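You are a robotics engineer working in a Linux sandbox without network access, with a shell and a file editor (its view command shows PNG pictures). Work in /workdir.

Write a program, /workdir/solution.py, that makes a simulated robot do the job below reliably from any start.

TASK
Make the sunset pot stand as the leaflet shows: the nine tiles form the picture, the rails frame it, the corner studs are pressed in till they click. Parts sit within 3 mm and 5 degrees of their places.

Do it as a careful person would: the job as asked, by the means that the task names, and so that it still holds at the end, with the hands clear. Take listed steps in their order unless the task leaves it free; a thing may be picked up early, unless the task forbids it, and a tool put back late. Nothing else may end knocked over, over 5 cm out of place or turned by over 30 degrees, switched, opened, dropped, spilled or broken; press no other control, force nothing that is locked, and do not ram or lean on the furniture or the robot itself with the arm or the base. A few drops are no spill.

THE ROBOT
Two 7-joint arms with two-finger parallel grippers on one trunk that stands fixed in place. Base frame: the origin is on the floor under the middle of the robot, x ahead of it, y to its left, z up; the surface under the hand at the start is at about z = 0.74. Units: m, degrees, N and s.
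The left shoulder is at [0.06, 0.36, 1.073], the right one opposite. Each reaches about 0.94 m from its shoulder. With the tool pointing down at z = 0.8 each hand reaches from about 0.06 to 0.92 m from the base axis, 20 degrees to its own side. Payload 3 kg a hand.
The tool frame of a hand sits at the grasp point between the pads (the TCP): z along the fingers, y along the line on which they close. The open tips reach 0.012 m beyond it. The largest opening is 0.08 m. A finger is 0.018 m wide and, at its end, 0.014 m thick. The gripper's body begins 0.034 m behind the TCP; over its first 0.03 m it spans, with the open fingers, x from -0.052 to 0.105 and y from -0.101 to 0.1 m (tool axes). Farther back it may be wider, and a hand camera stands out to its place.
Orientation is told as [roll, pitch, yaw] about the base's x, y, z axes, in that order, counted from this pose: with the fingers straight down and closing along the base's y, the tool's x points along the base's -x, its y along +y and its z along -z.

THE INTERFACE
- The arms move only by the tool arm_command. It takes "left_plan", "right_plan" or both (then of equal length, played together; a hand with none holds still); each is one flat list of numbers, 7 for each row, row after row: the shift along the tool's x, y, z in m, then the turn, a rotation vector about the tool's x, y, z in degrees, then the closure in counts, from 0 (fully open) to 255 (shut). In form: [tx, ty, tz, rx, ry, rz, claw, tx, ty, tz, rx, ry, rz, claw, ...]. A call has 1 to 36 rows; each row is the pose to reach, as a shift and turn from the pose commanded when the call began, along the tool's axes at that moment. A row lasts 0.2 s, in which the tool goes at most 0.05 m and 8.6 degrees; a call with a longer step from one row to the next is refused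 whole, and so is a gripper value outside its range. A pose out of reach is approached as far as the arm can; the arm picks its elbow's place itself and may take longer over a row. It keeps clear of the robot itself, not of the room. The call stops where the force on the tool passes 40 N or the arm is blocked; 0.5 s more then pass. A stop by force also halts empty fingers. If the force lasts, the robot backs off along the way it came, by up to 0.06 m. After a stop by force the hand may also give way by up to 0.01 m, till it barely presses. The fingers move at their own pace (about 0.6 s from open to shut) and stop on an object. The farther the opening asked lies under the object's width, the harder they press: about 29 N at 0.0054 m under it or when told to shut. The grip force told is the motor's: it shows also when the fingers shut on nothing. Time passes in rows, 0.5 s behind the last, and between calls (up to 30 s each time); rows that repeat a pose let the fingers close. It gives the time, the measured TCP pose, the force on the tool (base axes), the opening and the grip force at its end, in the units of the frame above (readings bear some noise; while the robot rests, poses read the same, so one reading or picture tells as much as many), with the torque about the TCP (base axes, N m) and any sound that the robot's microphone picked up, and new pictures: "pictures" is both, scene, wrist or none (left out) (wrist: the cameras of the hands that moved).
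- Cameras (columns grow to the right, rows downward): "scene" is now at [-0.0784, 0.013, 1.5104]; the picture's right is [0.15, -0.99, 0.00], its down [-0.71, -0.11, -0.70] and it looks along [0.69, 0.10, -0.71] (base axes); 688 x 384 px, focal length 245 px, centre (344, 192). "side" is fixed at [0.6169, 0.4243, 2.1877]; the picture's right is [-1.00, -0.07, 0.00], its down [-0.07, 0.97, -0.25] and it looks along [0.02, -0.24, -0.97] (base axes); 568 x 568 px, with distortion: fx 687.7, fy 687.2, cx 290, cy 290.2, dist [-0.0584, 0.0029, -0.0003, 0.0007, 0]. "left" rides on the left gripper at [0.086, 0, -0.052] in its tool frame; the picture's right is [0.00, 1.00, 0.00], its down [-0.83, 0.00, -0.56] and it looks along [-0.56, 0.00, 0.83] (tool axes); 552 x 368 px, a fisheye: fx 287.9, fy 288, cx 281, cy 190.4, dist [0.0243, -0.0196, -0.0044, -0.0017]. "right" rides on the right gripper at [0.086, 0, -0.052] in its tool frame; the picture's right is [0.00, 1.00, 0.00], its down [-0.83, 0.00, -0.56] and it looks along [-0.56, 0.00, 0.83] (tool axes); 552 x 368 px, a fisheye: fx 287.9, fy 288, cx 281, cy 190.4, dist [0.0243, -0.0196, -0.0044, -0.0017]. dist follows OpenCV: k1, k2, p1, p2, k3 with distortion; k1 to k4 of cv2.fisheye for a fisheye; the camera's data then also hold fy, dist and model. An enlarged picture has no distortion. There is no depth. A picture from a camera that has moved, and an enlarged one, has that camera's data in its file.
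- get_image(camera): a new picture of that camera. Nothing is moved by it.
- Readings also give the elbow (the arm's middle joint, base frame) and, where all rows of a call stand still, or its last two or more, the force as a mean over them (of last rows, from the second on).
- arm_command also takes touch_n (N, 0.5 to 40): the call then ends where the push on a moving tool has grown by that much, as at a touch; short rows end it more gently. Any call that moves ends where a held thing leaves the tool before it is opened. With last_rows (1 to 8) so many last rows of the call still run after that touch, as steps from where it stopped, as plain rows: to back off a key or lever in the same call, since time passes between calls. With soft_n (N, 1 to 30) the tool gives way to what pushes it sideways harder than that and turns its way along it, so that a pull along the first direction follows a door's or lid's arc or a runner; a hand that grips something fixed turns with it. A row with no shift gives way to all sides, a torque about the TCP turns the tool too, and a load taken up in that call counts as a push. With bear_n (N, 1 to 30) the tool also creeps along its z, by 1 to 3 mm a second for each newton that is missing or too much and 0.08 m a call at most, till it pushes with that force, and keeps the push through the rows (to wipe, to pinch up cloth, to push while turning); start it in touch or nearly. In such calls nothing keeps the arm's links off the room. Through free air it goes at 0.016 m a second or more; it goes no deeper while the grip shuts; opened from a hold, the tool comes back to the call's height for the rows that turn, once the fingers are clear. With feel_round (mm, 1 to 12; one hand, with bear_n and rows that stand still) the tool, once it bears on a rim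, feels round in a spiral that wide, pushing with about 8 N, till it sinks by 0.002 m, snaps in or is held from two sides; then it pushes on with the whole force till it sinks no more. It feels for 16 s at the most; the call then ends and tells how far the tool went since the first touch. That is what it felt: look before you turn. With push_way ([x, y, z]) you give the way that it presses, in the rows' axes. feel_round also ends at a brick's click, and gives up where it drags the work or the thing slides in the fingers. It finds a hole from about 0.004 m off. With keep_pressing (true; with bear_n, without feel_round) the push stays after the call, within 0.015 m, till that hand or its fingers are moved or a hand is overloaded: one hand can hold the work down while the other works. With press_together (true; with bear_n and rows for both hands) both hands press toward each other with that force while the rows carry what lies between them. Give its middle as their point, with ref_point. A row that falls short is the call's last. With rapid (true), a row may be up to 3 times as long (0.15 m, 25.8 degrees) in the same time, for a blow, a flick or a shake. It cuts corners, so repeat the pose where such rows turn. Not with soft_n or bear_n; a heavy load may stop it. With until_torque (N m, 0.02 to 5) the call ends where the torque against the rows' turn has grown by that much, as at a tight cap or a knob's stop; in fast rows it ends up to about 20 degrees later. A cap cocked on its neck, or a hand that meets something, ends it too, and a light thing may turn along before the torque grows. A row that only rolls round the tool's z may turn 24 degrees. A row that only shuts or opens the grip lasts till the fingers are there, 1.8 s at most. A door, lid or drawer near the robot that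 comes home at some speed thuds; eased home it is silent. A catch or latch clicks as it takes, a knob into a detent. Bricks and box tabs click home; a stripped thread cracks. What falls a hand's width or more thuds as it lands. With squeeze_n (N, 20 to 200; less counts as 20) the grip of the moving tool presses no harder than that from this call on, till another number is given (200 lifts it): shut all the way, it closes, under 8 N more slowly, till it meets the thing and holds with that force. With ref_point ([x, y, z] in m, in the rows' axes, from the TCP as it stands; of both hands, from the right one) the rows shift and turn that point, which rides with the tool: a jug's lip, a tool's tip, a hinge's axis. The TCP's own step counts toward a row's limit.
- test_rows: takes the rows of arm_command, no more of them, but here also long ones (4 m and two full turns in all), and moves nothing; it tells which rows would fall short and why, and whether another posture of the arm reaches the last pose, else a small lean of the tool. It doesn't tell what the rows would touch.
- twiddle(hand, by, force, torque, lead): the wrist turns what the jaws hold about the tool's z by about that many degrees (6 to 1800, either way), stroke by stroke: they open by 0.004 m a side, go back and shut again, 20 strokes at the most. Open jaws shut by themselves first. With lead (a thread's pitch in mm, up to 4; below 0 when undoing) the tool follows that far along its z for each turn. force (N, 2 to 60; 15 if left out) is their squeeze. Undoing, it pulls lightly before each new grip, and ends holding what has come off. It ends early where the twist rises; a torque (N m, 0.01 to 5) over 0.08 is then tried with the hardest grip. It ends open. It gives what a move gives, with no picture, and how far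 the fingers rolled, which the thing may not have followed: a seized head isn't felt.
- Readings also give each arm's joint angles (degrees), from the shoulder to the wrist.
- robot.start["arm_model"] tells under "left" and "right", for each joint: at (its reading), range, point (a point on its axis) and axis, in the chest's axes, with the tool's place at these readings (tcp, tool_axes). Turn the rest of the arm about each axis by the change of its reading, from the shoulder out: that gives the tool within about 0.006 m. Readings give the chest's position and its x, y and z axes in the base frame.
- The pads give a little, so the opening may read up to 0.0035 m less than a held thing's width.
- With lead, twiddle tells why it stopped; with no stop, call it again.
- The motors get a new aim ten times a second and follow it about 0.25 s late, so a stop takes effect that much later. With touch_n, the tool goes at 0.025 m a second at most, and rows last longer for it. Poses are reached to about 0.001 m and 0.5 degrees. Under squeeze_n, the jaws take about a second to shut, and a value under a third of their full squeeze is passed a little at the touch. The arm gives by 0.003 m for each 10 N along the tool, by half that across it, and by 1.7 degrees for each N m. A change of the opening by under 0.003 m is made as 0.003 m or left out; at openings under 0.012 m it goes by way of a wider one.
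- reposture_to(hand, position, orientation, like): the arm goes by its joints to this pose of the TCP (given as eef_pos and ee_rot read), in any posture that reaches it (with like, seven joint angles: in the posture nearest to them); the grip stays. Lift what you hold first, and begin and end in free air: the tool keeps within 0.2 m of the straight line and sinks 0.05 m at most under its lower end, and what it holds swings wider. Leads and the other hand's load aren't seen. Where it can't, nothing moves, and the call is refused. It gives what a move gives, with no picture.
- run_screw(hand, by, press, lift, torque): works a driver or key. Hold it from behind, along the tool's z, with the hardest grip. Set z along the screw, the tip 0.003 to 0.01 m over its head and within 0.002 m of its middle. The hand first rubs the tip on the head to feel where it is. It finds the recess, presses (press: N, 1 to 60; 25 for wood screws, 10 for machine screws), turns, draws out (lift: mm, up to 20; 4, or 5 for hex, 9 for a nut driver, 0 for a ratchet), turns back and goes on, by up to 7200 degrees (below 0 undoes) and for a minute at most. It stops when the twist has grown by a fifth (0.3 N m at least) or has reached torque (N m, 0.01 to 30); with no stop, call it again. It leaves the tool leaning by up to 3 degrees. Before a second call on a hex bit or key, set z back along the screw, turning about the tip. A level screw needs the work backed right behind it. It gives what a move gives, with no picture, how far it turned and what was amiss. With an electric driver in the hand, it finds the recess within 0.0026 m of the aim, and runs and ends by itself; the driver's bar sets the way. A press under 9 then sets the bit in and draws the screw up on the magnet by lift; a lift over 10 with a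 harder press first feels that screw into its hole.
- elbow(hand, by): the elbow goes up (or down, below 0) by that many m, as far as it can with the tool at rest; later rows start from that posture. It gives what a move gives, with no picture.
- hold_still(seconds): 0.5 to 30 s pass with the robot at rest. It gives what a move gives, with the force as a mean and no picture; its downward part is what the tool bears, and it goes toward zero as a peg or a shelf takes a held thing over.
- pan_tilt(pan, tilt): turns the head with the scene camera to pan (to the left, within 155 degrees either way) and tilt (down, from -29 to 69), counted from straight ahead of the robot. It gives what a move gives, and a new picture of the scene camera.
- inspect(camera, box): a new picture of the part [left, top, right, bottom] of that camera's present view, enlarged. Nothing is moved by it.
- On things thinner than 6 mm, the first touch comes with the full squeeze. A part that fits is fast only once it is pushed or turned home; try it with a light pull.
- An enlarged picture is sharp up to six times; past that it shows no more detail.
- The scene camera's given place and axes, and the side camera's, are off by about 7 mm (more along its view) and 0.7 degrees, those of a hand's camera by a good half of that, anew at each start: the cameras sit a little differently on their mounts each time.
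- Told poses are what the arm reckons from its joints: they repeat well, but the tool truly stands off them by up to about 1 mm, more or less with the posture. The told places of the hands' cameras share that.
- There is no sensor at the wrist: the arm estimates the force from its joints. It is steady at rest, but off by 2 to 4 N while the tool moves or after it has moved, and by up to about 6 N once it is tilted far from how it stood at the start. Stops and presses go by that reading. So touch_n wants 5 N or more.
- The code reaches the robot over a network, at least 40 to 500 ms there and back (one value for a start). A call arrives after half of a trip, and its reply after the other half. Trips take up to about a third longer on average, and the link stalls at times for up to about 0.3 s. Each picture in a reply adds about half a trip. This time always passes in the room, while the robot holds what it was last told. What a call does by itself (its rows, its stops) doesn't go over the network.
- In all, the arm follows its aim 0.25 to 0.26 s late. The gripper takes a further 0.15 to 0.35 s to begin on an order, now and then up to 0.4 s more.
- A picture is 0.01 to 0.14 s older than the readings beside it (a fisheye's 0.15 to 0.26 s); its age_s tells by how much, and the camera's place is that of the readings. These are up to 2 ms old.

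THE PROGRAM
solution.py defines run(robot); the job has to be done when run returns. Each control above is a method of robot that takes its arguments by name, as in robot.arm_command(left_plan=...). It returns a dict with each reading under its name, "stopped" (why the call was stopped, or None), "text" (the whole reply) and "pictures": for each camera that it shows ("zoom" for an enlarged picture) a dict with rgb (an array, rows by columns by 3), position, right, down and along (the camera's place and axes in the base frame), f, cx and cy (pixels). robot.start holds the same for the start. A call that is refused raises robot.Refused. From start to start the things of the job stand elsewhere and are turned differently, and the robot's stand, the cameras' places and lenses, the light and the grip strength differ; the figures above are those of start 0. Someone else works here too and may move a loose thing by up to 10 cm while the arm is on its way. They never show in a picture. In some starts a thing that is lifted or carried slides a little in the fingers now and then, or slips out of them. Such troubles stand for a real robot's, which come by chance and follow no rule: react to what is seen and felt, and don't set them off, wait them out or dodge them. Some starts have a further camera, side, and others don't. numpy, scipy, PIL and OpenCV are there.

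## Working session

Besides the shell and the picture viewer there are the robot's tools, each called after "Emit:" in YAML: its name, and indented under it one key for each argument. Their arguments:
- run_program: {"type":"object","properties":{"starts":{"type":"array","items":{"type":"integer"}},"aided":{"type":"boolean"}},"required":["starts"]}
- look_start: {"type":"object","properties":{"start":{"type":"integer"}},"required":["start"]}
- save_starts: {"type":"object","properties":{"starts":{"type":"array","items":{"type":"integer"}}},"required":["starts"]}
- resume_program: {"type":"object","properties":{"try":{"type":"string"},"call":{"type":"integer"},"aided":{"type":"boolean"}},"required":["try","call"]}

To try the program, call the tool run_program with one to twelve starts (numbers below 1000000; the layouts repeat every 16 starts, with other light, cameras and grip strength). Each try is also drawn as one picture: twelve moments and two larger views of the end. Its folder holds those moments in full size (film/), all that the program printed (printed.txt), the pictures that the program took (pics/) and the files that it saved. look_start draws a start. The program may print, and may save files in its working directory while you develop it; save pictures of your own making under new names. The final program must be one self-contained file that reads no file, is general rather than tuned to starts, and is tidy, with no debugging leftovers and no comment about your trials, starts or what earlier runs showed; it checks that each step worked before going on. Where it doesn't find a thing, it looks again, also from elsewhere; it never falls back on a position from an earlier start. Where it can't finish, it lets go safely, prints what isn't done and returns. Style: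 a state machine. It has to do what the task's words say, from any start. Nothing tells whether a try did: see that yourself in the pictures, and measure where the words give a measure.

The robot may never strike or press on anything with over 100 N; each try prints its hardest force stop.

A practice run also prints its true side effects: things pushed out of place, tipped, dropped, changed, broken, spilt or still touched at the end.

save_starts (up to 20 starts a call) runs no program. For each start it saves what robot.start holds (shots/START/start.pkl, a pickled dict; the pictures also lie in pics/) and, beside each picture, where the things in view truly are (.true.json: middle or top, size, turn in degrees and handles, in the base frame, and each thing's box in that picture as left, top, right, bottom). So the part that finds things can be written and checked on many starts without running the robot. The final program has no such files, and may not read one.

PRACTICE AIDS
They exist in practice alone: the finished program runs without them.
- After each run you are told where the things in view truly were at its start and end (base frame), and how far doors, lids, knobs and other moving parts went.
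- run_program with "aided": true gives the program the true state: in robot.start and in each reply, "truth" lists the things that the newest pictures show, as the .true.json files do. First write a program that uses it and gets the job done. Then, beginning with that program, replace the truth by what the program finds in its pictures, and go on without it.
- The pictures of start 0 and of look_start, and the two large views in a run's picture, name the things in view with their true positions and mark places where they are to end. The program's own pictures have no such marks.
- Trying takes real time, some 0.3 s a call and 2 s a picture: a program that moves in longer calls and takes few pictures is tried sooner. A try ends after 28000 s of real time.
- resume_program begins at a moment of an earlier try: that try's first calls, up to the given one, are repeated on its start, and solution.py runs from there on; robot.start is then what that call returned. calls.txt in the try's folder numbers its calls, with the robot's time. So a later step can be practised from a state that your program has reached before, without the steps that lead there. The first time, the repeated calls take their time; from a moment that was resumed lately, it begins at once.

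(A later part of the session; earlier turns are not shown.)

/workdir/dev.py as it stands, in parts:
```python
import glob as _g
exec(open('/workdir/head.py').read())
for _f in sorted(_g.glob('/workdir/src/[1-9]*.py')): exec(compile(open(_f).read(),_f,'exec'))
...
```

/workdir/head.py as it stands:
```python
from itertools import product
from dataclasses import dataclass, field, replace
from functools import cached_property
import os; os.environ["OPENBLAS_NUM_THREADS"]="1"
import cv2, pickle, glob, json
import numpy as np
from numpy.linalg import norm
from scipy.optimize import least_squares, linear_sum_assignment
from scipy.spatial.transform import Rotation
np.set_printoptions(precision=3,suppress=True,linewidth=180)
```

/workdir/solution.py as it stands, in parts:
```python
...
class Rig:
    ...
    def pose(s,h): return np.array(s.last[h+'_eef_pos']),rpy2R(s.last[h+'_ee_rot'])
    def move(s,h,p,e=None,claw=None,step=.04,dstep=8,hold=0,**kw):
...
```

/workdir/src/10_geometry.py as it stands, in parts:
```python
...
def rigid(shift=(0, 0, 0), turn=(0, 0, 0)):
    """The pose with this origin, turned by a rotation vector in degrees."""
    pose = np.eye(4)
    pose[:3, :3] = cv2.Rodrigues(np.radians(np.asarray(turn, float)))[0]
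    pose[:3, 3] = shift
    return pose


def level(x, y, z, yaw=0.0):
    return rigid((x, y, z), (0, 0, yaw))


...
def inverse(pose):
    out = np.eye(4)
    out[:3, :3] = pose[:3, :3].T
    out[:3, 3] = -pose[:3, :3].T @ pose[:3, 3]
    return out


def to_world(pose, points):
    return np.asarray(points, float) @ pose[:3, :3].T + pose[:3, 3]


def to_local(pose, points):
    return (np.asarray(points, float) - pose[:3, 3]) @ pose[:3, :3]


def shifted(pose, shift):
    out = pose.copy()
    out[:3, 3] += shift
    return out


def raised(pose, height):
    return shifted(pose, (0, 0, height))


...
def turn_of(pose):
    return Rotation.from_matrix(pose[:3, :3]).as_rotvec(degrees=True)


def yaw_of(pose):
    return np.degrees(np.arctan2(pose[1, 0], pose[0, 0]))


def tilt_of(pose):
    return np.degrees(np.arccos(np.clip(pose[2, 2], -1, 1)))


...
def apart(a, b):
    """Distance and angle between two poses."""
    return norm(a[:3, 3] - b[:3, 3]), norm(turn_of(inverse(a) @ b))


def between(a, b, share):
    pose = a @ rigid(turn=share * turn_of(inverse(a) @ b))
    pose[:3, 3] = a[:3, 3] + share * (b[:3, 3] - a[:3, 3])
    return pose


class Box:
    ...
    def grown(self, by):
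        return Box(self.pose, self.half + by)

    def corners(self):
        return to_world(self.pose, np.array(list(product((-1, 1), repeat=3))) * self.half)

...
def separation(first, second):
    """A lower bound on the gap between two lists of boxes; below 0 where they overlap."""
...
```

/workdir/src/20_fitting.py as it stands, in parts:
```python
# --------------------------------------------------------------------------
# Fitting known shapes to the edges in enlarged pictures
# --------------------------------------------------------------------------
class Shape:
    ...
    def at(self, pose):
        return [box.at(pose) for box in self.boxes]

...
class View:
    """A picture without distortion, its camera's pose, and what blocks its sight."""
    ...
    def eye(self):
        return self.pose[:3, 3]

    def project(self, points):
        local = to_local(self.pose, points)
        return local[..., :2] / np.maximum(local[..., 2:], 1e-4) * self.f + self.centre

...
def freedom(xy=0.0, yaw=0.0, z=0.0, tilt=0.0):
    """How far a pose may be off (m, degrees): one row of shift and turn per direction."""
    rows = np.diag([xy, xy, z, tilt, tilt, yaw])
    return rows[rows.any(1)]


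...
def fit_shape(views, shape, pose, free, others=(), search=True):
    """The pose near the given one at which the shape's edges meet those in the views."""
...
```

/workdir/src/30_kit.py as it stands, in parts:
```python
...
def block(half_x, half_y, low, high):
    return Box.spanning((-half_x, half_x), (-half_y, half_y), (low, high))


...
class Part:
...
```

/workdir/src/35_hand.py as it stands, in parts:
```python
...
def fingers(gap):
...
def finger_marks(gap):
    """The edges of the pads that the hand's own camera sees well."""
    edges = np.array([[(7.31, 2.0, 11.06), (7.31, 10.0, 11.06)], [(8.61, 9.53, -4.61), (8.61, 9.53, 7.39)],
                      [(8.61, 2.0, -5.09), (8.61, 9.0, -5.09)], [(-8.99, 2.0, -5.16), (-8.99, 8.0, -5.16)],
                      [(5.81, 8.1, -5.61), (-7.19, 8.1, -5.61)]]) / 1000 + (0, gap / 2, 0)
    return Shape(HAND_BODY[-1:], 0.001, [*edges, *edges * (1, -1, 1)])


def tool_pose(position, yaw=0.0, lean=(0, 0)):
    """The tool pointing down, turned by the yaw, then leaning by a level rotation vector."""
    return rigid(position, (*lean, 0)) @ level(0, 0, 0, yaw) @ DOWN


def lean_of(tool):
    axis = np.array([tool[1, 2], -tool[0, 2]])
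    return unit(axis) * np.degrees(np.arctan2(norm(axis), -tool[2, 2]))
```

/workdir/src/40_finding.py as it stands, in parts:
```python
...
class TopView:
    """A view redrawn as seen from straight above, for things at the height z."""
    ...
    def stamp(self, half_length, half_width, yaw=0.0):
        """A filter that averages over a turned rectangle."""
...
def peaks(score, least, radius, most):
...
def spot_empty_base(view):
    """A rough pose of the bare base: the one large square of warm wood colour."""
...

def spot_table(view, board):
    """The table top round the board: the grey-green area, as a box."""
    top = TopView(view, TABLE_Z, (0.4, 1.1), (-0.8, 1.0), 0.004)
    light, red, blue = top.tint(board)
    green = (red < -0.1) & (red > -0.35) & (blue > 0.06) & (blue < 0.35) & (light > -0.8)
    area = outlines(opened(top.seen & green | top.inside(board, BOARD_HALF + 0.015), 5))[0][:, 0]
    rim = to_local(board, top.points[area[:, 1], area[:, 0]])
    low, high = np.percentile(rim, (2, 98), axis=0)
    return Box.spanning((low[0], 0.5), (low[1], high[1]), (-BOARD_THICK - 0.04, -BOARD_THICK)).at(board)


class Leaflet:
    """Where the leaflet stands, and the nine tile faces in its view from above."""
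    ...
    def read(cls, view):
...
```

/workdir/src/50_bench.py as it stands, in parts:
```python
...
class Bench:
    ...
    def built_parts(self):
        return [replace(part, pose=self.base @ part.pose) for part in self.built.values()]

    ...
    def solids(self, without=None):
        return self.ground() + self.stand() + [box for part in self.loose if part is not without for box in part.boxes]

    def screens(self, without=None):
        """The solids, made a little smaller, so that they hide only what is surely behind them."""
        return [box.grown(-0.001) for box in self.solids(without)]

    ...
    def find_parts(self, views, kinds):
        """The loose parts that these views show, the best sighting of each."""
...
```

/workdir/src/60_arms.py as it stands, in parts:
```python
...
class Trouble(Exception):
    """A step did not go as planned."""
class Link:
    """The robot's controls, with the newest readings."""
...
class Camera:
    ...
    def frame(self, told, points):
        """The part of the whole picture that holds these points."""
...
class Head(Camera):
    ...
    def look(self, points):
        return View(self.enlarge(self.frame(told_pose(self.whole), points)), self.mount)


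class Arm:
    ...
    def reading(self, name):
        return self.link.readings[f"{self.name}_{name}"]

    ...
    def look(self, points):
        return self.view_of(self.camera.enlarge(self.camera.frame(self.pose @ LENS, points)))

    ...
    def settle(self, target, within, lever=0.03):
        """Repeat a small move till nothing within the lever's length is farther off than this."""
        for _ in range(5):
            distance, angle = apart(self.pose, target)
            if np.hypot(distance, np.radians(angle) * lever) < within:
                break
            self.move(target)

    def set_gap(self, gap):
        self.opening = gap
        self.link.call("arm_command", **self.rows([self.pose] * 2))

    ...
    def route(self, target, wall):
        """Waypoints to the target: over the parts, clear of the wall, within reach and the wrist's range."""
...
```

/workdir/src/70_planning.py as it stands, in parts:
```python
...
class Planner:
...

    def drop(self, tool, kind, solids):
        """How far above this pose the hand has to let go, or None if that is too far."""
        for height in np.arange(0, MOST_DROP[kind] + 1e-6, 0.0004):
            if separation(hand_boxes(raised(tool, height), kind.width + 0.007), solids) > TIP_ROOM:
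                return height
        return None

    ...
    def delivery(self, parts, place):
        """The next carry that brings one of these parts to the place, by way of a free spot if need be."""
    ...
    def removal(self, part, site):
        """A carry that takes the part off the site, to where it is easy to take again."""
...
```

```bash
cd /workdir
df -h . | tail -1; ls runs/006_start0/pics | head -8; du -sh runs/006_start0/pics; head -5 runs/006_start0/calls.txt | cut -c1-200
python3 - <<'EOF'
p='/workdir/src/20_fitting.py';s=open(p).read()
s=s.replace('''    def project(self, points):''','''    def within(self, frame):
        """The same view, told in the axes of this frame."""
        view, back = copy(self), inverse(frame)
        view.pose, view.blockers = back @ self.pose, [box.at(back) for box in self.blockers]
        return view

    def project(self, points):''',1)
open(p,'w').write(s)
p='/workdir/src/40_finding.py';s=open(p).read()
s=s.replace('''def spot_table(''','''def spot_board(view, base):
    """A rough pose of the board: the large oblong of wood that the base stands on."""
    x, y, z = base[:3, 3] - (0, 0, BASE_HEIGHT)
    top = TopView(view, z, (x - 0.35, x + 0.25), (y - 0.7, y + 0.7), 0.004)
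    red, green, blue = np.moveaxis(top.colour, -1, 0)
    wood = np.float32(top.seen & (blue < 0.92 * red) & (green < red))
    inner, outer = (cv2.filter2D(wood, -1, top.stamp(*BOARD_HALF + margin)) for margin in (0, 0.03))
    return level(*top.points[peaks(inner - 0.6 * outer, -1, 1, 1)[0]])


def spot_table(''',1)
open(p,'w').write(s)
p='/workdir/head.py';s=open(p).read()
open(p,'w').write('from copy import copy\n'+s)
EOF
cat > src/00_head.py <<'EOF'
"""Builds the sunset pot stand: nine tiles, four rails and four corner studs on their base."""

from copy import copy
from dataclasses import dataclass, replace
from functools import cached_property
from itertools import product

import cv2
import numpy as np
from numpy.linalg import norm
from scipy.optimize import least_squares
from scipy.spatial.transform import Rotation

EOF
cat > src/65_calibration.py <<'EOF'


# --------------------------------------------------------------------------
# Where the cameras truly sit
# --------------------------------------------------------------------------

def base_corners(base, margin=0.01):
    return block(BASE_HALF + margin, BASE_HALF + margin, -BASE_HEIGHT, 0.012).at(base).corners()


def fit_bare_base(view, *guesses):
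    """The bare base as a camera of unknown mount sees it."""
    fits = [fit_shape([view], BASE, guess, freedom(0.005, 0.8, 0.006, 0.6))
            for guess in (spot_empty_base(view), *guesses) if guess is not None]
    best = max(fits, key=lambda fit: fit.merit, default=None)
    if best is None or best.share < 0.55:
        raise Trouble("the base is not to be seen")
    return best.pose


def calibrate_hand(arm, base):
    """Find a hand camera's mount from three views of the base and of the fingers. Returns the base's pose."""
    arm.camera.mount = np.eye(4)
    marks, sightings, finger_views = finger_marks(arm.gap), [], []
    for back, aside, height, yaw in ((0.09, 0.08, 0.18, 0), (0.04, 0.10, 0.16, -80), (0.07, 0.12, 0.18, -140)):
        arm.move(*arm.route(tool_pose(base[:3, 3] + (-back, aside * arm.side, height), yaw * arm.side), []))
        view = arm.look(base_corners(base, 0.015))
        base = fit_bare_base(view, base)
        sightings.append((view.told, inverse(view.told) @ base))
        if len(finger_views) < 2:
            view = arm.look(np.vstack([box.grown(0.008).at(arm.pose).corners() for box in fingers(arm.gap)[::2]]))
            view.blockers = []
            finger_views.append(view)

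    def unpack(values):
        return rigid(values[:3] / 1000, values[3:6]), level(*base[:3, 3] + values[6:9] / 1000, values[9])

    def misfit(values, grasp_point):
        mount, truth = unpack(values)
        offs = [inverse(truth) @ told @ mount @ seen for told, seen in sightings]
        anchor = [600 * (truth[2, 3] - TABLE_Z - BOARD_THICK - BASE_HEIGHT)] if grasp_point is None else \
            8000 * to_world(LENS @ mount, grasp_point)
        return np.concatenate([np.r_[1000 * off[:3, 3], 3 * turn_of(off)] for off in offs] + [anchor])

    rough = least_squares(misfit, np.zeros(10), args=(None,))
    for view in finger_views:
        view.pose = LENS @ unpack(rough.x)[0]
    pads = fit_shape(finger_views, marks, np.eye(4), freedom(0.002, 0, 0.002))
    fine = least_squares(misfit, rough.x, args=(to_local(finger_views[0].pose, pads.pose[:3, 3]),))
    DEBUG("calibrated", arm.name, pads.share, pads.pose[:3, 3] * 1000, fine.x, abs(fine.fun).max())
    if pads.share < 0.4 or abs(fine.fun).max() > 3:
        raise Trouble(f"the views of the {arm.name} camera do not agree")
    arm.camera.mount, base = unpack(fine.x)
    return base


def calibrate_head(head, base):
    """Find the head camera's mount from its view of the base, whose pose is known."""
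    head.mount = np.eye(4)
    view = head.look(base_corners(base, 0.035))
    head.mount = inverse(view.told) @ base @ inverse(fit_bare_base(view, base)) @ view.told
    distance, angle = apart(head.mount, np.eye(4))
    DEBUG("head", distance, angle)
    if distance > 0.04 or angle > 3.5:
        raise Trouble("the head camera does not see the base where the hands do")
EOF
cat > src/80_job.py <<'EOF'


# --------------------------------------------------------------------------
# The job, as a state machine: each state does one step and returns the next
# --------------------------------------------------------------------------

class Job:
    MOST_TROUBLES = 3

    def __init__(self, robot):
        self.link = Link(robot)
        self.head = Head(self.link)
        self.arms = [Arm(self.link, "left", 1), Arm(self.link, "right", -1)]
        self.bench = self.planner = self.errand = None
        self.home = None   # where the base stood at the start
        self.troubles = 0

    def run(self):
        state = self.prepare
        while state:
            DEBUG_STATE(self, state)
            try:
                state = state()
            except Trouble as trouble:
                print(f"In step {state.__name__}: {trouble}.")
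                self.troubles += 1
                state = self.recover if self.troubles < self.MOST_TROUBLES else None

    # ---- helpers

    @property
    def site(self):
        """Where the base stands while it is built on: at the board's near edge, within reach all round."""
        across = to_local(self.bench.board, self.home[:3, 3])[1]
        return self.bench.board @ level(BASE_HALF + 0.002 - BOARD_HALF[0], across, BASE_HEIGHT)

    @property
    def wall(self):
        return [self.bench.leaflet.wall] if self.bench else []

    def park(self, but=None):
        for arm in self.arms:
            if arm is not but and apart(arm.pose, arm.rest)[0] > 0.01:
                arm.move(*arm.route(arm.rest, self.wall))

    def travel(self, arm, target):
        self.park(but=arm)
        arm.move(*arm.route(target, self.wall))

    def nearest_arm(self, point):
        return min(self.arms, key=lambda arm: norm(point - arm.shoulder))

    def follow_base(self, view):
        covers = [box.grown(0.0006) for part in self.bench.built_parts() for box in part.boxes]
        fit = fit_shape([view], BASE, self.bench.base, freedom(0.002, 0.6, 0.0008), covers)
        DEBUG_FIT("base", view, BASE, self.bench.base, fit)
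        if fit.share < 0.5:
            raise Trouble("the base is not where it was")
        self.bench.base = fit.pose

    def follow_load(self, arm, view):
        loose = np.diag([0.002, 0.0003, 0.0015, 0.4, 3.0, 0.4])
        fit = fit_shape([view.within(arm.pose)], arm.load.kind.shape, arm.load.pose, loose)
        DEBUG_FIT("load", view.within(arm.pose), arm.load.kind.shape, arm.load.pose, fit)
        if fit.share < 0.4:
            raise Trouble(f"the {arm.load.kind.name} is not to be seen in the fingers")
        arm.load.pose = fit.pose
        view.blockers += [box.grown(0.001).at(arm.pose) for box in arm.load.boxes]

    # ---- states

    def prepare(self):
        self.park()
        self.head.mount = np.eye(4)
        for pan in (4, -10, 18):
            rough = spot_empty_base(self.head.aim(pan, 42))
            if rough is not None:
                self.home = fit_bare_base(self.head.look(base_corners(rough, 0.035)), rough)
                return self.calibrate
        raise Trouble("the base is not to be seen")

    def calibrate(self):
        sightings = []
        for arm in self.arms:
            sightings.append(calibrate_hand(arm, sightings[0] if sightings else self.home))
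            self.park()
        if apart(*sightings)[0] > 0.005:
            raise Trouble("the base has moved")
        self.home = between(*sightings, 0.5)
        DEBUG("home", sightings[0][:3, 3] * 1000, sightings[1][:3, 3] * 1000)
        calibrate_head(self.head, self.home)
        return self.read_leaflet

    def table_views(self, board):
        return [self.head.look(block(0.21, 0.21, 0, 0).at(board @ level(-0.01, y, 0)).corners()) for y in (0.38, 0.05, -0.28)]

    def read_leaflet(self):
        whole = View(self.head.whole, self.head.mount)
        rough = spot_board(whole, self.home)
        views = self.table_views(rough)
        board = fit_shape(views, BOARD, rough, freedom(0.005, 0.5), BASE.at(self.home))
        DEBUG("board", rough[:3, 3] * 1000, board.pose[:3, 3] * 1000, yaw_of(board.pose), board.share)
        leaflet = Leaflet.read(self.head.look(to_world(board.pose, [(0.24, 0.29, -0.02), (0.3, -0.33, 0.2)])))
        if not leaflet or board.share < 0.4:
            raise Trouble("the leaflet or the board is not to be seen")
        self.bench = Bench(spot_table(whole, board.pose), board.pose, leaflet, self.home)
        self.planner = Planner(self.bench, self.arms)
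        self.bench.loose = self.bench.find_parts(views, (TILES, RAILS, STUDS))
        return self.choose

    def survey(self):
        self.park()
        self.bench.loose = self.bench.find_parts(self.table_views(self.bench.board), (TILES, RAILS, STUDS))
        return self.choose

    def choose(self):
        bench = self.bench
        place = next((place for place in PLACES if place not in bench.built), None)
        if place is None:
            return self.return_base
        if not bench.built and apart(bench.base, self.site)[0] > 0.006:
            needed = block(BASE_HALF + 0.01, BASE_HALF + 0.02, -0.03, 0.012).at(self.site)
            in_the_way = [part for part in bench.loose if separation(part.boxes, [needed]) < 0]
            if not in_the_way:
                return self.fetch_base
            self.errand = next(filter(None, (self.planner.removal(part, needed) for part in in_the_way)), None)
        else:
            parts = [part for part in bench.loose if (part.kind, part.face) == (place.kind, place.face)]
            self.errand = self.planner.delivery(parts, place)
        if not self.errand:
            raise Trouble(f"there is no way to get {place}")
        return self.sight

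    def fetch_base(self):
        arm, opening = self.nearest_arm(self.bench.base[:3, 3]), 0.013
        grip = tool_pose((-GROOVE_MIDDLE - (FINGER_THICK + opening) / 2, 0, TIP - 0.003), -90 * arm.side)
        arm.opening = opening
        self.travel(arm, raised(self.bench.base @ grip, 0.09))
        self.follow_base(arm.look(base_corners(self.bench.base)))
        arm.move(raised(self.bench.base @ grip, 0.012))
        if arm.move(self.bench.base @ grip, pace=0.05, touch=6) or not arm.grip(BASE_HALF - RIM_INNER):
            raise Trouble("the fingers did not get hold of the base's rim")
        blocked = arm.move(self.site @ level(0.0018, 0, 0) @ grip, pace=0.11, touch=10)
        arm.set_gap(opening - 0.001)
        arm.move(raised(arm.pose, 0.09))
        self.bench.base = self.site
        self.follow_base(arm.look(base_corners(self.bench.base)))
        return self.choose

    def sight(self):
        errand = self.errand
        arm, part = errand.arm, errand.part
        arm.opening = WIDEST_GAP
        self.travel(arm, raised(part.pose @ errand.grasp.tool, 0.07))
        view = arm.look(np.vstack([box.grown(0.015).corners() for box in part.boxes]))
        fit = fit_shape([view], part.kind.shape, part.pose, freedom(0.002, 2.5, 0.001, 2.5), self.bench.screens(part))
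        DEBUG_FIT("sight", view, part.kind.shape, part.pose, fit)
        if fit.share < 0.5:
            raise Trouble(f"the {part.kind.name} is not where it was")
        part.pose = fit.pose
        return self.pick

    def pick(self):
        errand = self.errand
        arm, part = errand.arm, errand.part
        tool = part.pose @ errand.grasp.tool
        arm.opening = errand.opening
        arm.move(raised(tool, 0.025), pace=0.4)
        if arm.move(tool, pace=0.08, touch=7):
            raise Trouble(f"the fingers met something beside the {part.kind.name}")
        if not arm.grip(part.kind.width):
            raise Trouble(f"the fingers missed the {part.kind.name}")
        self.bench.loose.remove(part)
        arm.load = replace(part, pose=inverse(errand.grasp.tool))
        arm.move(raised(tool, 0.035), pace=0.3)
        self.follow_load(arm, arm.look(np.vstack([box.grown(0.01).at(arm.pose).corners() for box in arm.load.boxes])))
        return self.fit_in if errand.place else self.set_down

    def set_down(self):
        errand = self.errand
        arm = errand.arm
        tool = errand.goal @ inverse(arm.load.pose)
        self.travel(arm, raised(tool, 0.03))
        arm.move(raised(tool, 0.0003), pace=0.08, touch=7)
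        self.bench.loose.append(replace(arm.load, pose=errand.goal))
        arm.load = None
        arm.set_gap(errand.part.kind.width + 0.008)
        arm.move(raised(arm.pose, 0.03), pace=0.3)
        return self.choose

    def fit_in(self):
        errand, bench = self.errand, self.bench
        arm, place, kind = errand.arm, errand.place, errand.part.kind
        seat = min((place.pose @ alike for alike in kind.alike), key=lambda pose: apart(bench.base @ pose, errand.goal)[1])

        def tool(out, up):
            return bench.base @ shifted(seat, place.outward * out + (0, 0, up)) @ inverse(arm.load.pose)

        self.travel(arm, tool(0.002, 0.026))
        view = arm.look(block(0.085, 0.085, 0, 0.03).at(bench.base @ seat).corners())
        self.follow_load(arm, view)
        self.follow_base(view)
        drop = self.planner.drop(tool(0, 0), kind, bench.solids(), slack=0.002)
        DEBUG("drop", drop)
        if drop is None:
            raise Trouble(f"the {kind.name} sits badly in the fingers")
        if kind is TILES:
            arm.move(tool(0.002, 0.014), pace=0.3)
            arm.move(tool(0.002, drop + 0.0012), tool(0, drop + 0.0005), pace=0.05, touch=7)
            arm.settle(tool(0, drop + 0.0005), 0.0005)
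        elif kind is RAILS:
            arm.move(tool(0.003, 0.018), pace=0.3)
            arm.move(tool(0.003, 0.006), tool(-0.0003, 0.006), tool(0, 0.0055), pace=0.05, touch=7)
            arm.settle(tool(0, 0.0055), 0.0004, RAIL_HALF_LENGTH)
            arm.move(tool(0, drop), pace=0.02)
            arm.settle(tool(0, drop), 0.0004, RAIL_HALF_LENGTH)
        else:
            arm.move(tool(0.0007, 0.019), pace=0.3)
            arm.move(tool(0.0007, 0.01), tool(0, 0.006), pace=0.04, touch=7)
            arm.settle(tool(0, 0.006), 0.0004)
            arm.move(tool(0, -0.009), pace=0.02, touch=30)
            DEBUG(self.link.readings["text"][:900])
            arm.move(tool(0, 0.0005), pace=0.1)
        DEBUG("off", (arm.pose[:3, 3] - tool(0, drop)[:3, 3]) * 1000, turn_of(arm.pose @ inverse(tool(0, drop))), arm.reading("force"))
        bench.built[place], arm.load = replace(arm.load, pose=seat), None
        arm.set_gap(kind.width + 0.007)
        arm.move(raised(arm.pose, 0.02), pace=0.2)
        return self.check_fit

    def check_fit(self):
        arm, place, bench = self.errand.arm, self.errand.place, self.bench
        part = bench.built[place]
        arm.opening = WIDEST_GAP
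        arm.move(raised(arm.pose, 0.055))
        view = arm.look(block(0.085, 0.085, 0, 0.01).at(bench.base @ part.pose).corners())
        self.follow_base(view)
        others = [box.grown(-0.0005) for other in bench.built.values() if other is not part for box in other.boxes]
        fit = fit_shape([view.within(bench.base)], part.kind.shape, part.pose, freedom(0.001, 1, 0.0007, 1.5), others)
        DEBUG_FIT("check", view.within(bench.base), part.kind.shape, part.pose, fit)
        return self.choose

    def return_base(self):
        self.park()
        self.head.look(base_corners(self.bench.base))
        return None

    def recover(self):
        for arm in self.arms:
            if arm.pose[2, 3] < 0.85:
                arm.load = None
                arm.set_gap(min(arm.gap + 0.008, WIDEST_GAP))
                arm.move(raised(arm.pose, 0.04))
        return self.survey if self.bench else self.prepare


def run(robot):
    Job(robot).run()
EOF
python3 - <<'EOF'
p='/workdir/src/70_planning.py';s=open(p).read()
s=s.replace("def drop(self, tool, kind, solids):","def drop(self, tool, kind, solids, slack=0.0):").replace("MOST_DROP[kind] + 1e-6","MOST_DROP[kind] + slack + 1e-6")
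open(p,'w').write(s)
EOF
cat > devtail.py <<'EOF'

# ======================= DEV HARNESS (not in the final program)
import pickle, time as _time, base64, zlib, traceback, os
np.set_printoptions(precision=2,suppress=True,linewidth=200)
class _D: out=None; log=[]; fits=[]; t0=_time.time(); n0=0; npic=0; state=''; dump=True
def DEBUG(*a):
    print('   ',*[round(float(x),4) if isinstance(x,(float,np.floating)) else x for x in a],file=_D.out,flush=True)
def DEBUG_FIT(tag,view,shape,prior,fit):
    DEBUG(tag,f'#{len(_D.fits)}','d',(fit.pose[:3,3]-prior[:3,3])*1e3,'r',turn_of(fit.pose@inverse(prior)),f'share {fit.share:.2f} merit {fit.merit:.2f} n {fit.count}')
    _D.fits.append(dict(tag=tag,call=len(_D.log)-1,pose=view.pose,f=view.f,centre=view.centre,shape=[k for k,v in dict(BASE=BASE,TILE=TILE,RAIL=RAIL,STUD=STUD).items() if v is shape][0],prior=prior,fit=fit.pose,share=fit.share,blockers=[(b.pose,b.half) for b in view.blockers]))
_K=[TILES,RAILS,STUDS]
def _freeze(j):
    b=j.bench;P=lambda p:(_K.index(p.kind),p.pose,p.face)
    return dict(mounts=[j.head.mount]+[a.camera.mount for a in j.arms],home=j.home,table=(b.table.pose,b.table.half),board=b.board,base=b.base,wall=(b.leaflet.wall.pose,b.leaflet.wall.half),
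      pic=np.uint8(np.vstack([np.hstack(b.leaflet.faces[3*r:3*r+3]) for r in range(3)])),loose=[P(p) for p in b.loose],built={PLACES.index(k):P(p) for k,p in b.built.items()})
def _bench(s):
    P=lambda t:Part(_K[t[0]],t[1],t[2])
    b=Bench(Box(*s['table']),s['board'],Leaflet(Box(*s['wall']),np.float32(s['pic'])),s['base']);b.loose=[P(t) for t in s['loose']];b.built={PLACES[k]:P(t) for k,t in s['built'].items()}
    return b
def DEBUG_STATE(j,state):
    n=state.__name__;e=j.errand;x=''
    if n=='sight': x=f"{e.arm.name} {e.part.kind.name} {e.part.face} at {e.part.middle*1000} tilt {tilt_of(e.part.pose):.0f} lean {norm(lean_of(e.part.pose@e.grasp.tool)):.0f} depth {e.grasp.depth} open {e.opening:.3f} cost {e.cost:.1f} -> {e.place or e.goal[:3,3]*1000}"
    print(f"[{len(_D.log)+_D.n0}] t={j.link.readings['time']:.0f} real={_time.time()-_D.t0:.0f} {n} {x}",file=_D.out,flush=True)
    if j.bench and _D.dump:
        _D.states[len(_D.log)+_D.n0]=dict(_freeze(j),state=n) if n=='choose' or len(_D.log)+_D.n0 not in _D.states else _D.states[len(_D.log)+_D.n0]
    if STOP and eval(STOP): raise KeyboardInterrupt
class _Rec:
    def __init__(s,r): s.r=r;s.start=r.start;s.Refused=r.Refused
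    def __getattr__(s,name):
        def f(**kw):
            try: r=getattr(s.r,name)(**kw)
            except s.Refused as e: _D.log.append((name,kw,str(e)));raise
            _D.log.append((name,kw,dict(r,pictures={k:{a:b for a,b in p.items() if a!='rgb'} for k,p in r.get('pictures',{}).items()})))
            if r.get('stopped') or r.get('sound'): DEBUG('!',name,str(r.get('stopped'))[:150],r.get('sound'))
            return r
        return f
def run(robot):
    _D.out=open('out.txt','w');_D.states={};_D.log=[];_D.fits=[]
    import builtins,sys
    globals()['print']=lambda *a,**k:(builtins.print(*a,**k),None if 'file' in k else builtins.print('>>>',*a,file=_D.out))
    try:
        j=Job(_Rec(robot))
        if RESUME:
            _D.n0,s=pickle.loads(zlib.decompress(base64.b64decode(RESUME)))
            j.head.mount,j.arms[0].camera.mount,j.arms[1].camera.mount=s['mounts'];j.home=s['home'];j.bench=_bench(s);j.planner=Planner(j.bench,j.arms);j.prepare=j.choose
            for a in j.arms:a.opening=a.gap
        if 'EXPERIMENT' in globals(): EXPERIMENT(j)
        else: j.run()
    except KeyboardInterrupt: pass
    except Exception: traceback.print_exc(file=_D.out);raise
    finally:
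        pickle.dump(dict(start={k:v for k,v in robot.start.items() if k!='pictures'},log=_D.log,fits=_D.fits,states=_D.states,resume=RESUME),open('rec.pkl','wb'));_D.out.close()
EOF
cat > build.py <<'EOF'
"""build.py [final] [resume RUN CALL] [stop EXPR] [exp FILE]"""
import sys,glob,re,pickle,zlib,base64
a=sys.argv[1:]
s=''.join(open(f).read() for f in sorted(glob.glob('/workdir/src/[0-9]*.py')))
if 'final' in a: s=''.join(l for l in s.splitlines(True) if not l.lstrip().startswith('DEBUG'))
else:
    R=None
    if 'resume' in a:
        i=a.index('resume');n=int(a[i+2]);st=pickle.load(open(glob.glob(f'/workdir/runs/{a[i+1]}')[0]+'/rec.pkl','rb'))['states'][n];print(st['state'])
        R=base64.b64encode(zlib.compress(pickle.dumps((n,st)))).decode()
    s+=open('/workdir/devtail.py').read()+f"RESUME={R!r}\nSTOP={a[a.index('stop')+1] if 'stop' in a else None!r}\n"
    if 'exp' in a: s+=open(a[a.index('exp')+1]).read()
compile(s,'solution.py','exec');open('/workdir/solution.py','w').write(s);print(s.count('\n'),'lines')
EOF
cat >> dev.py <<'EOF'
RESUME=STOP=None
exec(open('/workdir/devtail.py').read())
import sys as _s;_D.out=_s.stdout
np.set_printoptions(precision=3,suppress=True,linewidth=180)
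EOF
python3 build.py
```

```text
/dev/vda        252G  1.9G   80G   3% /
000_left.json
000_left.png
000_right.json
000_right.png
000_scene.json
000_scene.png
000_side.json
000_side.png
8.3M	runs/006_start0/pics
1 1.8 s arm_command
2 4.3 s arm_command
3 5.5 s pan_tilt
4 5.7 s inspect
5 6.0 s inspect
1610 lines
```

Emit:
run_program:
  starts: [29]
  aided: true

```text
start 29: the program ran to its end; ended at 623 s after 375 calls; force stops 0; side effects: trivet corner1 is still touched; picture: runs/009_start29/film.png
truly, at the start (base frame, m): gull tile middle [0.761, 0.517, 0.751], turned 99.0 degrees; cloud tile middle [0.658, 0.337, 0.755], turned 172.0 degrees; flock tile middle [0.833, 0.276, 0.755], turned -109.0 degrees; shore tile middle [0.747, 0.433, 0.755], turned 153.0 degrees; sail tile middle [0.862, 0.476, 0.755], turned 134.0 degrees; sun tile middle [0.748, 0.31, 0.755], turned 65.0 degrees; bow tile middle [0.859, 0.385, 0.755], turned 100.0 degrees; stern tile middle [0.651, 0.255, 0.755], turned 32.0 degrees; wave tile middle [0.623, 0.517, 0.752], turned 21.0 degrees; frame rail middle [0.686, -0.156, 0.758], turned -89.0 degrees; frame rail middle [0.612, 0.063, 0.758], turned 118.0 degrees; frame rail middle [0.795, -0.164, 0.758], turned 0.0 degrees; frame rail middle [0.795, -0.216, 0.758], turned 0.0 degrees; corner stud middle [0.787, -0.283, 0.763], turned 1.0 degrees; corner stud middle [0.615, -0.258, 0.763], turned 8.0 degrees; corner stud middle [0.562, -0.199, 0.753], turned 80.0 degrees
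truly, at the end (base frame, m): gull tile middle [0.74, 0.153, 0.769], turned -90.0 degrees; cloud tile middle [0.74, 0.101, 0.769], turned -90.0 degrees; flock tile middle [0.74, 0.048, 0.769], turned -90.0 degrees; shore tile middle [0.688, 0.153, 0.769], turned -90.0 degrees; sail tile middle [0.688, 0.1, 0.769], turned -90.0 degrees; sun tile middle [0.688, 0.048, 0.769], turned -90.0 degrees; bow tile middle [0.635, 0.154, 0.769], turned -90.0 degrees; stern tile middle [0.635, 0.101, 0.769], turned -90.0 degrees; wave tile middle [0.635, 0.048, 0.769], turned -90.0 degrees; frame rail middle [0.776, 0.101, 0.768], turned -90.0 degrees; frame rail middle [0.686, 0.189, 0.768], turned 180.0 degrees; frame rail middle [0.687, 0.012, 0.768], turned 0.0 degrees; frame rail middle [0.599, 0.1, 0.768], turned 90.0 degrees; corner stud middle [0.787, -0.283, 0.763], turned 1.0 degrees; corner stud middle [0.778, 0.193, 0.798], turned 0.0 degrees; corner stud middle [0.776, 0.189, 0.773], turned 87.0 degrees
In step fit_in: the left arm fell short.
In step recover: the left arm fell short.
In step fit_in: the left arm fell short.
```

```bash
cd /workdir
head -52 runs/009_start29/out.txt | cut -c1-170 | grep -v "choose\|pick \|check_fit"; echo ...; grep "check #" runs/009_start29/out.txt; tail -42 runs/009_start29/out.txt | cut -c1-200 | grep -v "^left_\|^right_\|^chest\|^head"
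```

```text
[3] t=0 real=2 prepare 
[7] t=8 real=7 calibrate 
    calibrated left 0.8967 [-0.1   0.12  0.31] [ 2.04  1.44  3.93 -0.11  0.11 -0.1  -1.08 -4.29 -2.46  0.12] 0.4365
    calibrated right 0.9457 [-0.31 -0.3   0.77] [ 2.8  -0.42  5.67  0.39  0.01  0.49 -2.4  -2.08 -6.49 -0.45] 0.378
    home [791.02 100.72 764.33] [790.88  99.92 764.84]
    head 0.0123 0.5076
[28] t=47 real=37 read_leaflet 
    board [728.95  96.32 750.59] [740.82 100.7  750.59] -0.1472 0.7654
[32] t=47 real=51 sight left tile 7 at [652.58 255.84 755.6 ] tilt 0 lean 0 depth 0.0085 open 0.066 cost 0.0 -> [631.9  409.3  755.59]
    sight #0 d [-0.87 -0.7  -1.21] r [-0.08 -0.11  0.47] share 0.95 merit 0.80 n 76
    load #1 d [-0.67  0.04  0.06] r [ 0.31 -0.2  -0.14] share 0.74 merit 0.62 n 74
[39] t=71 real=67 set_down 
[43] t=79 real=75 sight right rail None at [612.57  64.1  758.6 ] tilt 0 lean 0 depth 0.013 open 0.030 cost 0.0 -> [ 635.75 -201.58  758.59]
    sight #2 d [-0.7   0.1  -1.18] r [ 0.27 -0.16 -0.43] share 0.98 merit 0.74 n 128
    load #3 d [1.   0.04 0.  ] r [-0.03  0.16  0.13] share 0.86 merit 0.63 n 92
[51] t=95 real=88 set_down 
[55] t=104 real=96 fetch_base 
    base #4 d [-0.09  0.29 -0.17] r [0.   0.   0.33] share 0.99 merit 0.77 n 427
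    base #5 d [ 2.23  0.39 -0.3 ] r [0.   0.   0.18] share 0.98 merit 0.76 n 427
[67] t=128 real=120 sight left tile 4 at [864.02 476.33 755.6 ] tilt 0 lean 12 depth 0.0085 open 0.066 cost 0.6 -> the middle middle tile
    sight #6 d [-1.89  0.39 -1.71] r [ 0.24 -1.88  0.63] share 0.89 merit 0.65 n 92
    load #7 d [ 0.36 -0.06  0.02] r [ 0.48 -1.4   0.16] share 0.74 merit 0.64 n 73
[74] t=140 real=131 fit_in 
    load #8 d [-1.19  0.12 -1.37] r [ 0.26 -4.23 -0.2 ] share 0.76 merit 0.58 n 75
    base #9 d [-0.15  0.27 -0.54] r [0.   0.   0.01] share 0.98 merit 0.78 n 303
    drop 0.0016
    off [ 0.02 -0.28  0.61] [ 0.06 -0.02 -0.18] [-1.6, -0.8, 2.6]
    base #10 d [ 0.33 -0.07 -0.09] r [0.   0.   0.06] share 0.91 merit 0.70 n 276
    check #11 d [-1.88  0.01 -0.58] r [ 0.04  0.17 -0.6 ] share 0.91 merit 0.72 n 93
[87] t=159 real=154 sight left tile 1 at [659.76 337.94 755.6 ] tilt 0 lean 0 depth 0.0085 open 0.066 cost 0.2 -> the far middle tile
    sight #12 d [-1.17 -0.39 -1.32] r [0.17 0.11 0.27] share 0.87 merit 0.69 n 76
    load #13 d [-1.51  0.02  0.21] r [-0.2  -0.23 -0.09] share 0.76 merit 0.62 n 75
[94] t=172 real=164 fit_in 
    load #14 d [ 0.22  0.07 -0.06] r [-0.04 -0.34 -0.  ] share 0.88 merit 0.66 n 75
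    base #15 d [-0.12 -0.36  0.32] r [ 0.    0.   -0.09] share 0.99 merit 0.76 n 220
    drop 0.0
    off [-0.3  -0.01  0.45] [-0.06  0.03 -0.03] [-0.5, -0.6, -3.1]
    base #16 d [-0.04  0.17 -0.14] r [0.   0.   0.12] share 0.99 merit 0.77 n 211
    check #17 d [-0.86 -0.55 -0.61] r [-0.33 -0.17 -0.09] share 0.99 merit 0.79 n 71
[102] t=184 real=176 sight left tile 5 at [749.68 310.69 755.6 ] tilt 0 lean 0 depth 0.0085 open 0.066 cost 0.2 -> the middle right tile
...
    check #11 d [-1.88  0.01 -0.58] r [ 0.04  0.17 -0.6 ] share 0.91 merit 0.72 n 93
    check #17 d [-0.86 -0.55 -0.61] r [-0.33 -0.17 -0.09] share 0.99 merit 0.79 n 71
    check #23 d [ 0.62  0.57 -0.51] r [-0.14  0.07 -0.22] share 0.96 merit 0.80 n 73
    check #29 d [-0.3  -0.66 -1.1 ] r [-0.21 -0.31 -0.06] share 0.96 merit 0.80 n 73
    check #35 d [ 0.12 -0.51 -0.66] r [-0.79 -0.31  0.23] share 0.94 merit 0.80 n 72
    check #41 d [-0.79 -0.26 -0.6 ] r [-0.12 -0.26 -0.44] share 1.00 merit 0.82 n 72
    check #47 d [-0.48 -0.08 -1.5 ] r [ 0.17 -0.1   0.47] share 0.97 merit 0.84 n 72
    check #53 d [ 0.12 -0.45  0.07] r [-0.27  3.19  0.43] share 0.78 merit 0.66 n 93
    check #59 d [-0.04  0.17 -0.95] r [-0.42 -0.57  0.52] share 0.97 merit 0.84 n 72
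    check #65 d [-1.03  0.31 -0.27] r [ 1.24  0.45 -0.06] share 0.79 merit 0.58 n 135
    check #71 d [-0.45 -0.29 -0.6 ] r [-0.24  0.02  0.05] share 0.78 merit 0.55 n 134
    check #77 d [0.61 0.42 0.03] r [ 1.91 -1.62  0.69] share 0.80 merit 0.62 n 187
    check #83 d [0.46 0.39 0.13] r [-1.17 -2.36  0.04] share 0.87 merit 0.60 n 187
    off [ 0.34 -0.03 -0.84] [ 0.19  0.02 -0.06] [1.0, 0.2, 0.5]
[312] t=511 real=477 check_fit 
    base #76 d [-0.02  0.23 -0.04] r [0.   0.   0.05] share 0.94 merit 0.73 n 81
    check #77 d [0.61 0.42 0.03] r [ 1.91 -1.62  0.69] share 0.80 merit 0.62 n 187
[314] t=513 real=479 choose 
[314] t=513 real=479 sight left rail None at [ 685.31 -154.81  760.02] tilt 3 lean 3 depth 0.004 open 0.030 cost 2.1 -> the far middle rail
    sight #78 d [ 2.61 -0.79 -2.87] r [-0.63 -1.99 -0.07] share 0.94 merit 0.78 n 172
[318] t=523 real=485 pick 
    load #79 d [-0.45  0.1   0.64] r [0.15 0.1  0.09] share 0.86 merit 0.74 n 90
[323] t=530 real=491 fit_in 
    load #80 d [-0.28  0.11 -0.11] r [ 0.07 -0.33 -0.12] share 0.87 merit 0.70 n 105
    base #81 d [-0.15  0.04 -0.34] r [0.   0.   0.54] share 0.99 merit 0.70 n 79
    drop 0.0024
    off [-0.05  0.03  0.34] [-0.13 -0.28  0.05] [1.0, 0.4, -0.3]
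[338] t=551 real=512 check_fit 
    base #82 d [-0.2   0.01 -0.06] r [0. 0. 0.] share 0.98 merit 0.71 n 64
    check #83 d [0.46 0.39 0.13] r [-1.17 -2.36  0.04] share 0.87 merit 0.60 n 187
[340] t=553 real=513 choose 
[340] t=553 real=513 sight left stud None at [ 561.14 -197.4   753.34] tilt 0 lean 0 depth 0.0075 open 0.040 cost 0.7 -> the far left stud
    sight #84 d [ 2.2  -1.35 -1.93] r [-0.54 -0.49  1.32] share 0.60 merit 0.48 n 88
[342] t=557 real=516 pick 
    load #85 d [-2.44  0.1   0.43] r [0.28 3.24 0.  ] share 0.79 merit 0.49 n 68
[347] t=564 real=521 fit_in 
    load #86 d [ 0.46 -0.02 -0.58] r [ 0.01 -0.4  -0.07] share 0.88 merit 0.67 n 72
    base #87 d [ 0.41  0.11 -0.2 ] r [ 0.    0.   -0.03] share 0.81 merit 0.60 n 98
    drop 0.0
>>> In step fit_in: the left arm fell short.
[354] t=579 real=539 recover 
>>> In step recover: the left arm fell short.
[356] t=582 real=543 recover 
[358] t=585 real=544 survey 
[362] t=589 real=557 choose 
[362] t=589 real=558 sight left stud None at [ 613.97 -256.92  763.34] tilt 0 lean 12 depth 0.0075 open 0.040 cost 2.4 -> the far left stud
    sight #88 d [ 2.57 -1.7  -2.71] r [-1.34 -0.67  0.79] share 0.65 merit 0.39 n 88
[365] t=606 real=567 pick 
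    load #89 d [-2.06  0.24 -0.71] r [ 0.25  2.85 -0.31] share 0.70 merit 0.46 n 77
[370] t=614 real=574 fit_in 
    load #90 d [ 0.55 -0.19 -0.52] r [-0.    0.03 -0.1 ] share 0.68 merit 0.53 n 79
    base #91 d [ 0.18  0.28 -0.17] r [0.   0.   0.01] share 0.76 merit 0.56 n 95
    drop 0.0008
    ! arm_command stopped in row 4 (left hand): the force on the tool changed by as much as was asked; the commanded pose now lies on the row's line, as far along as th None
>>> In step fit_in: the left arm fell short.
```

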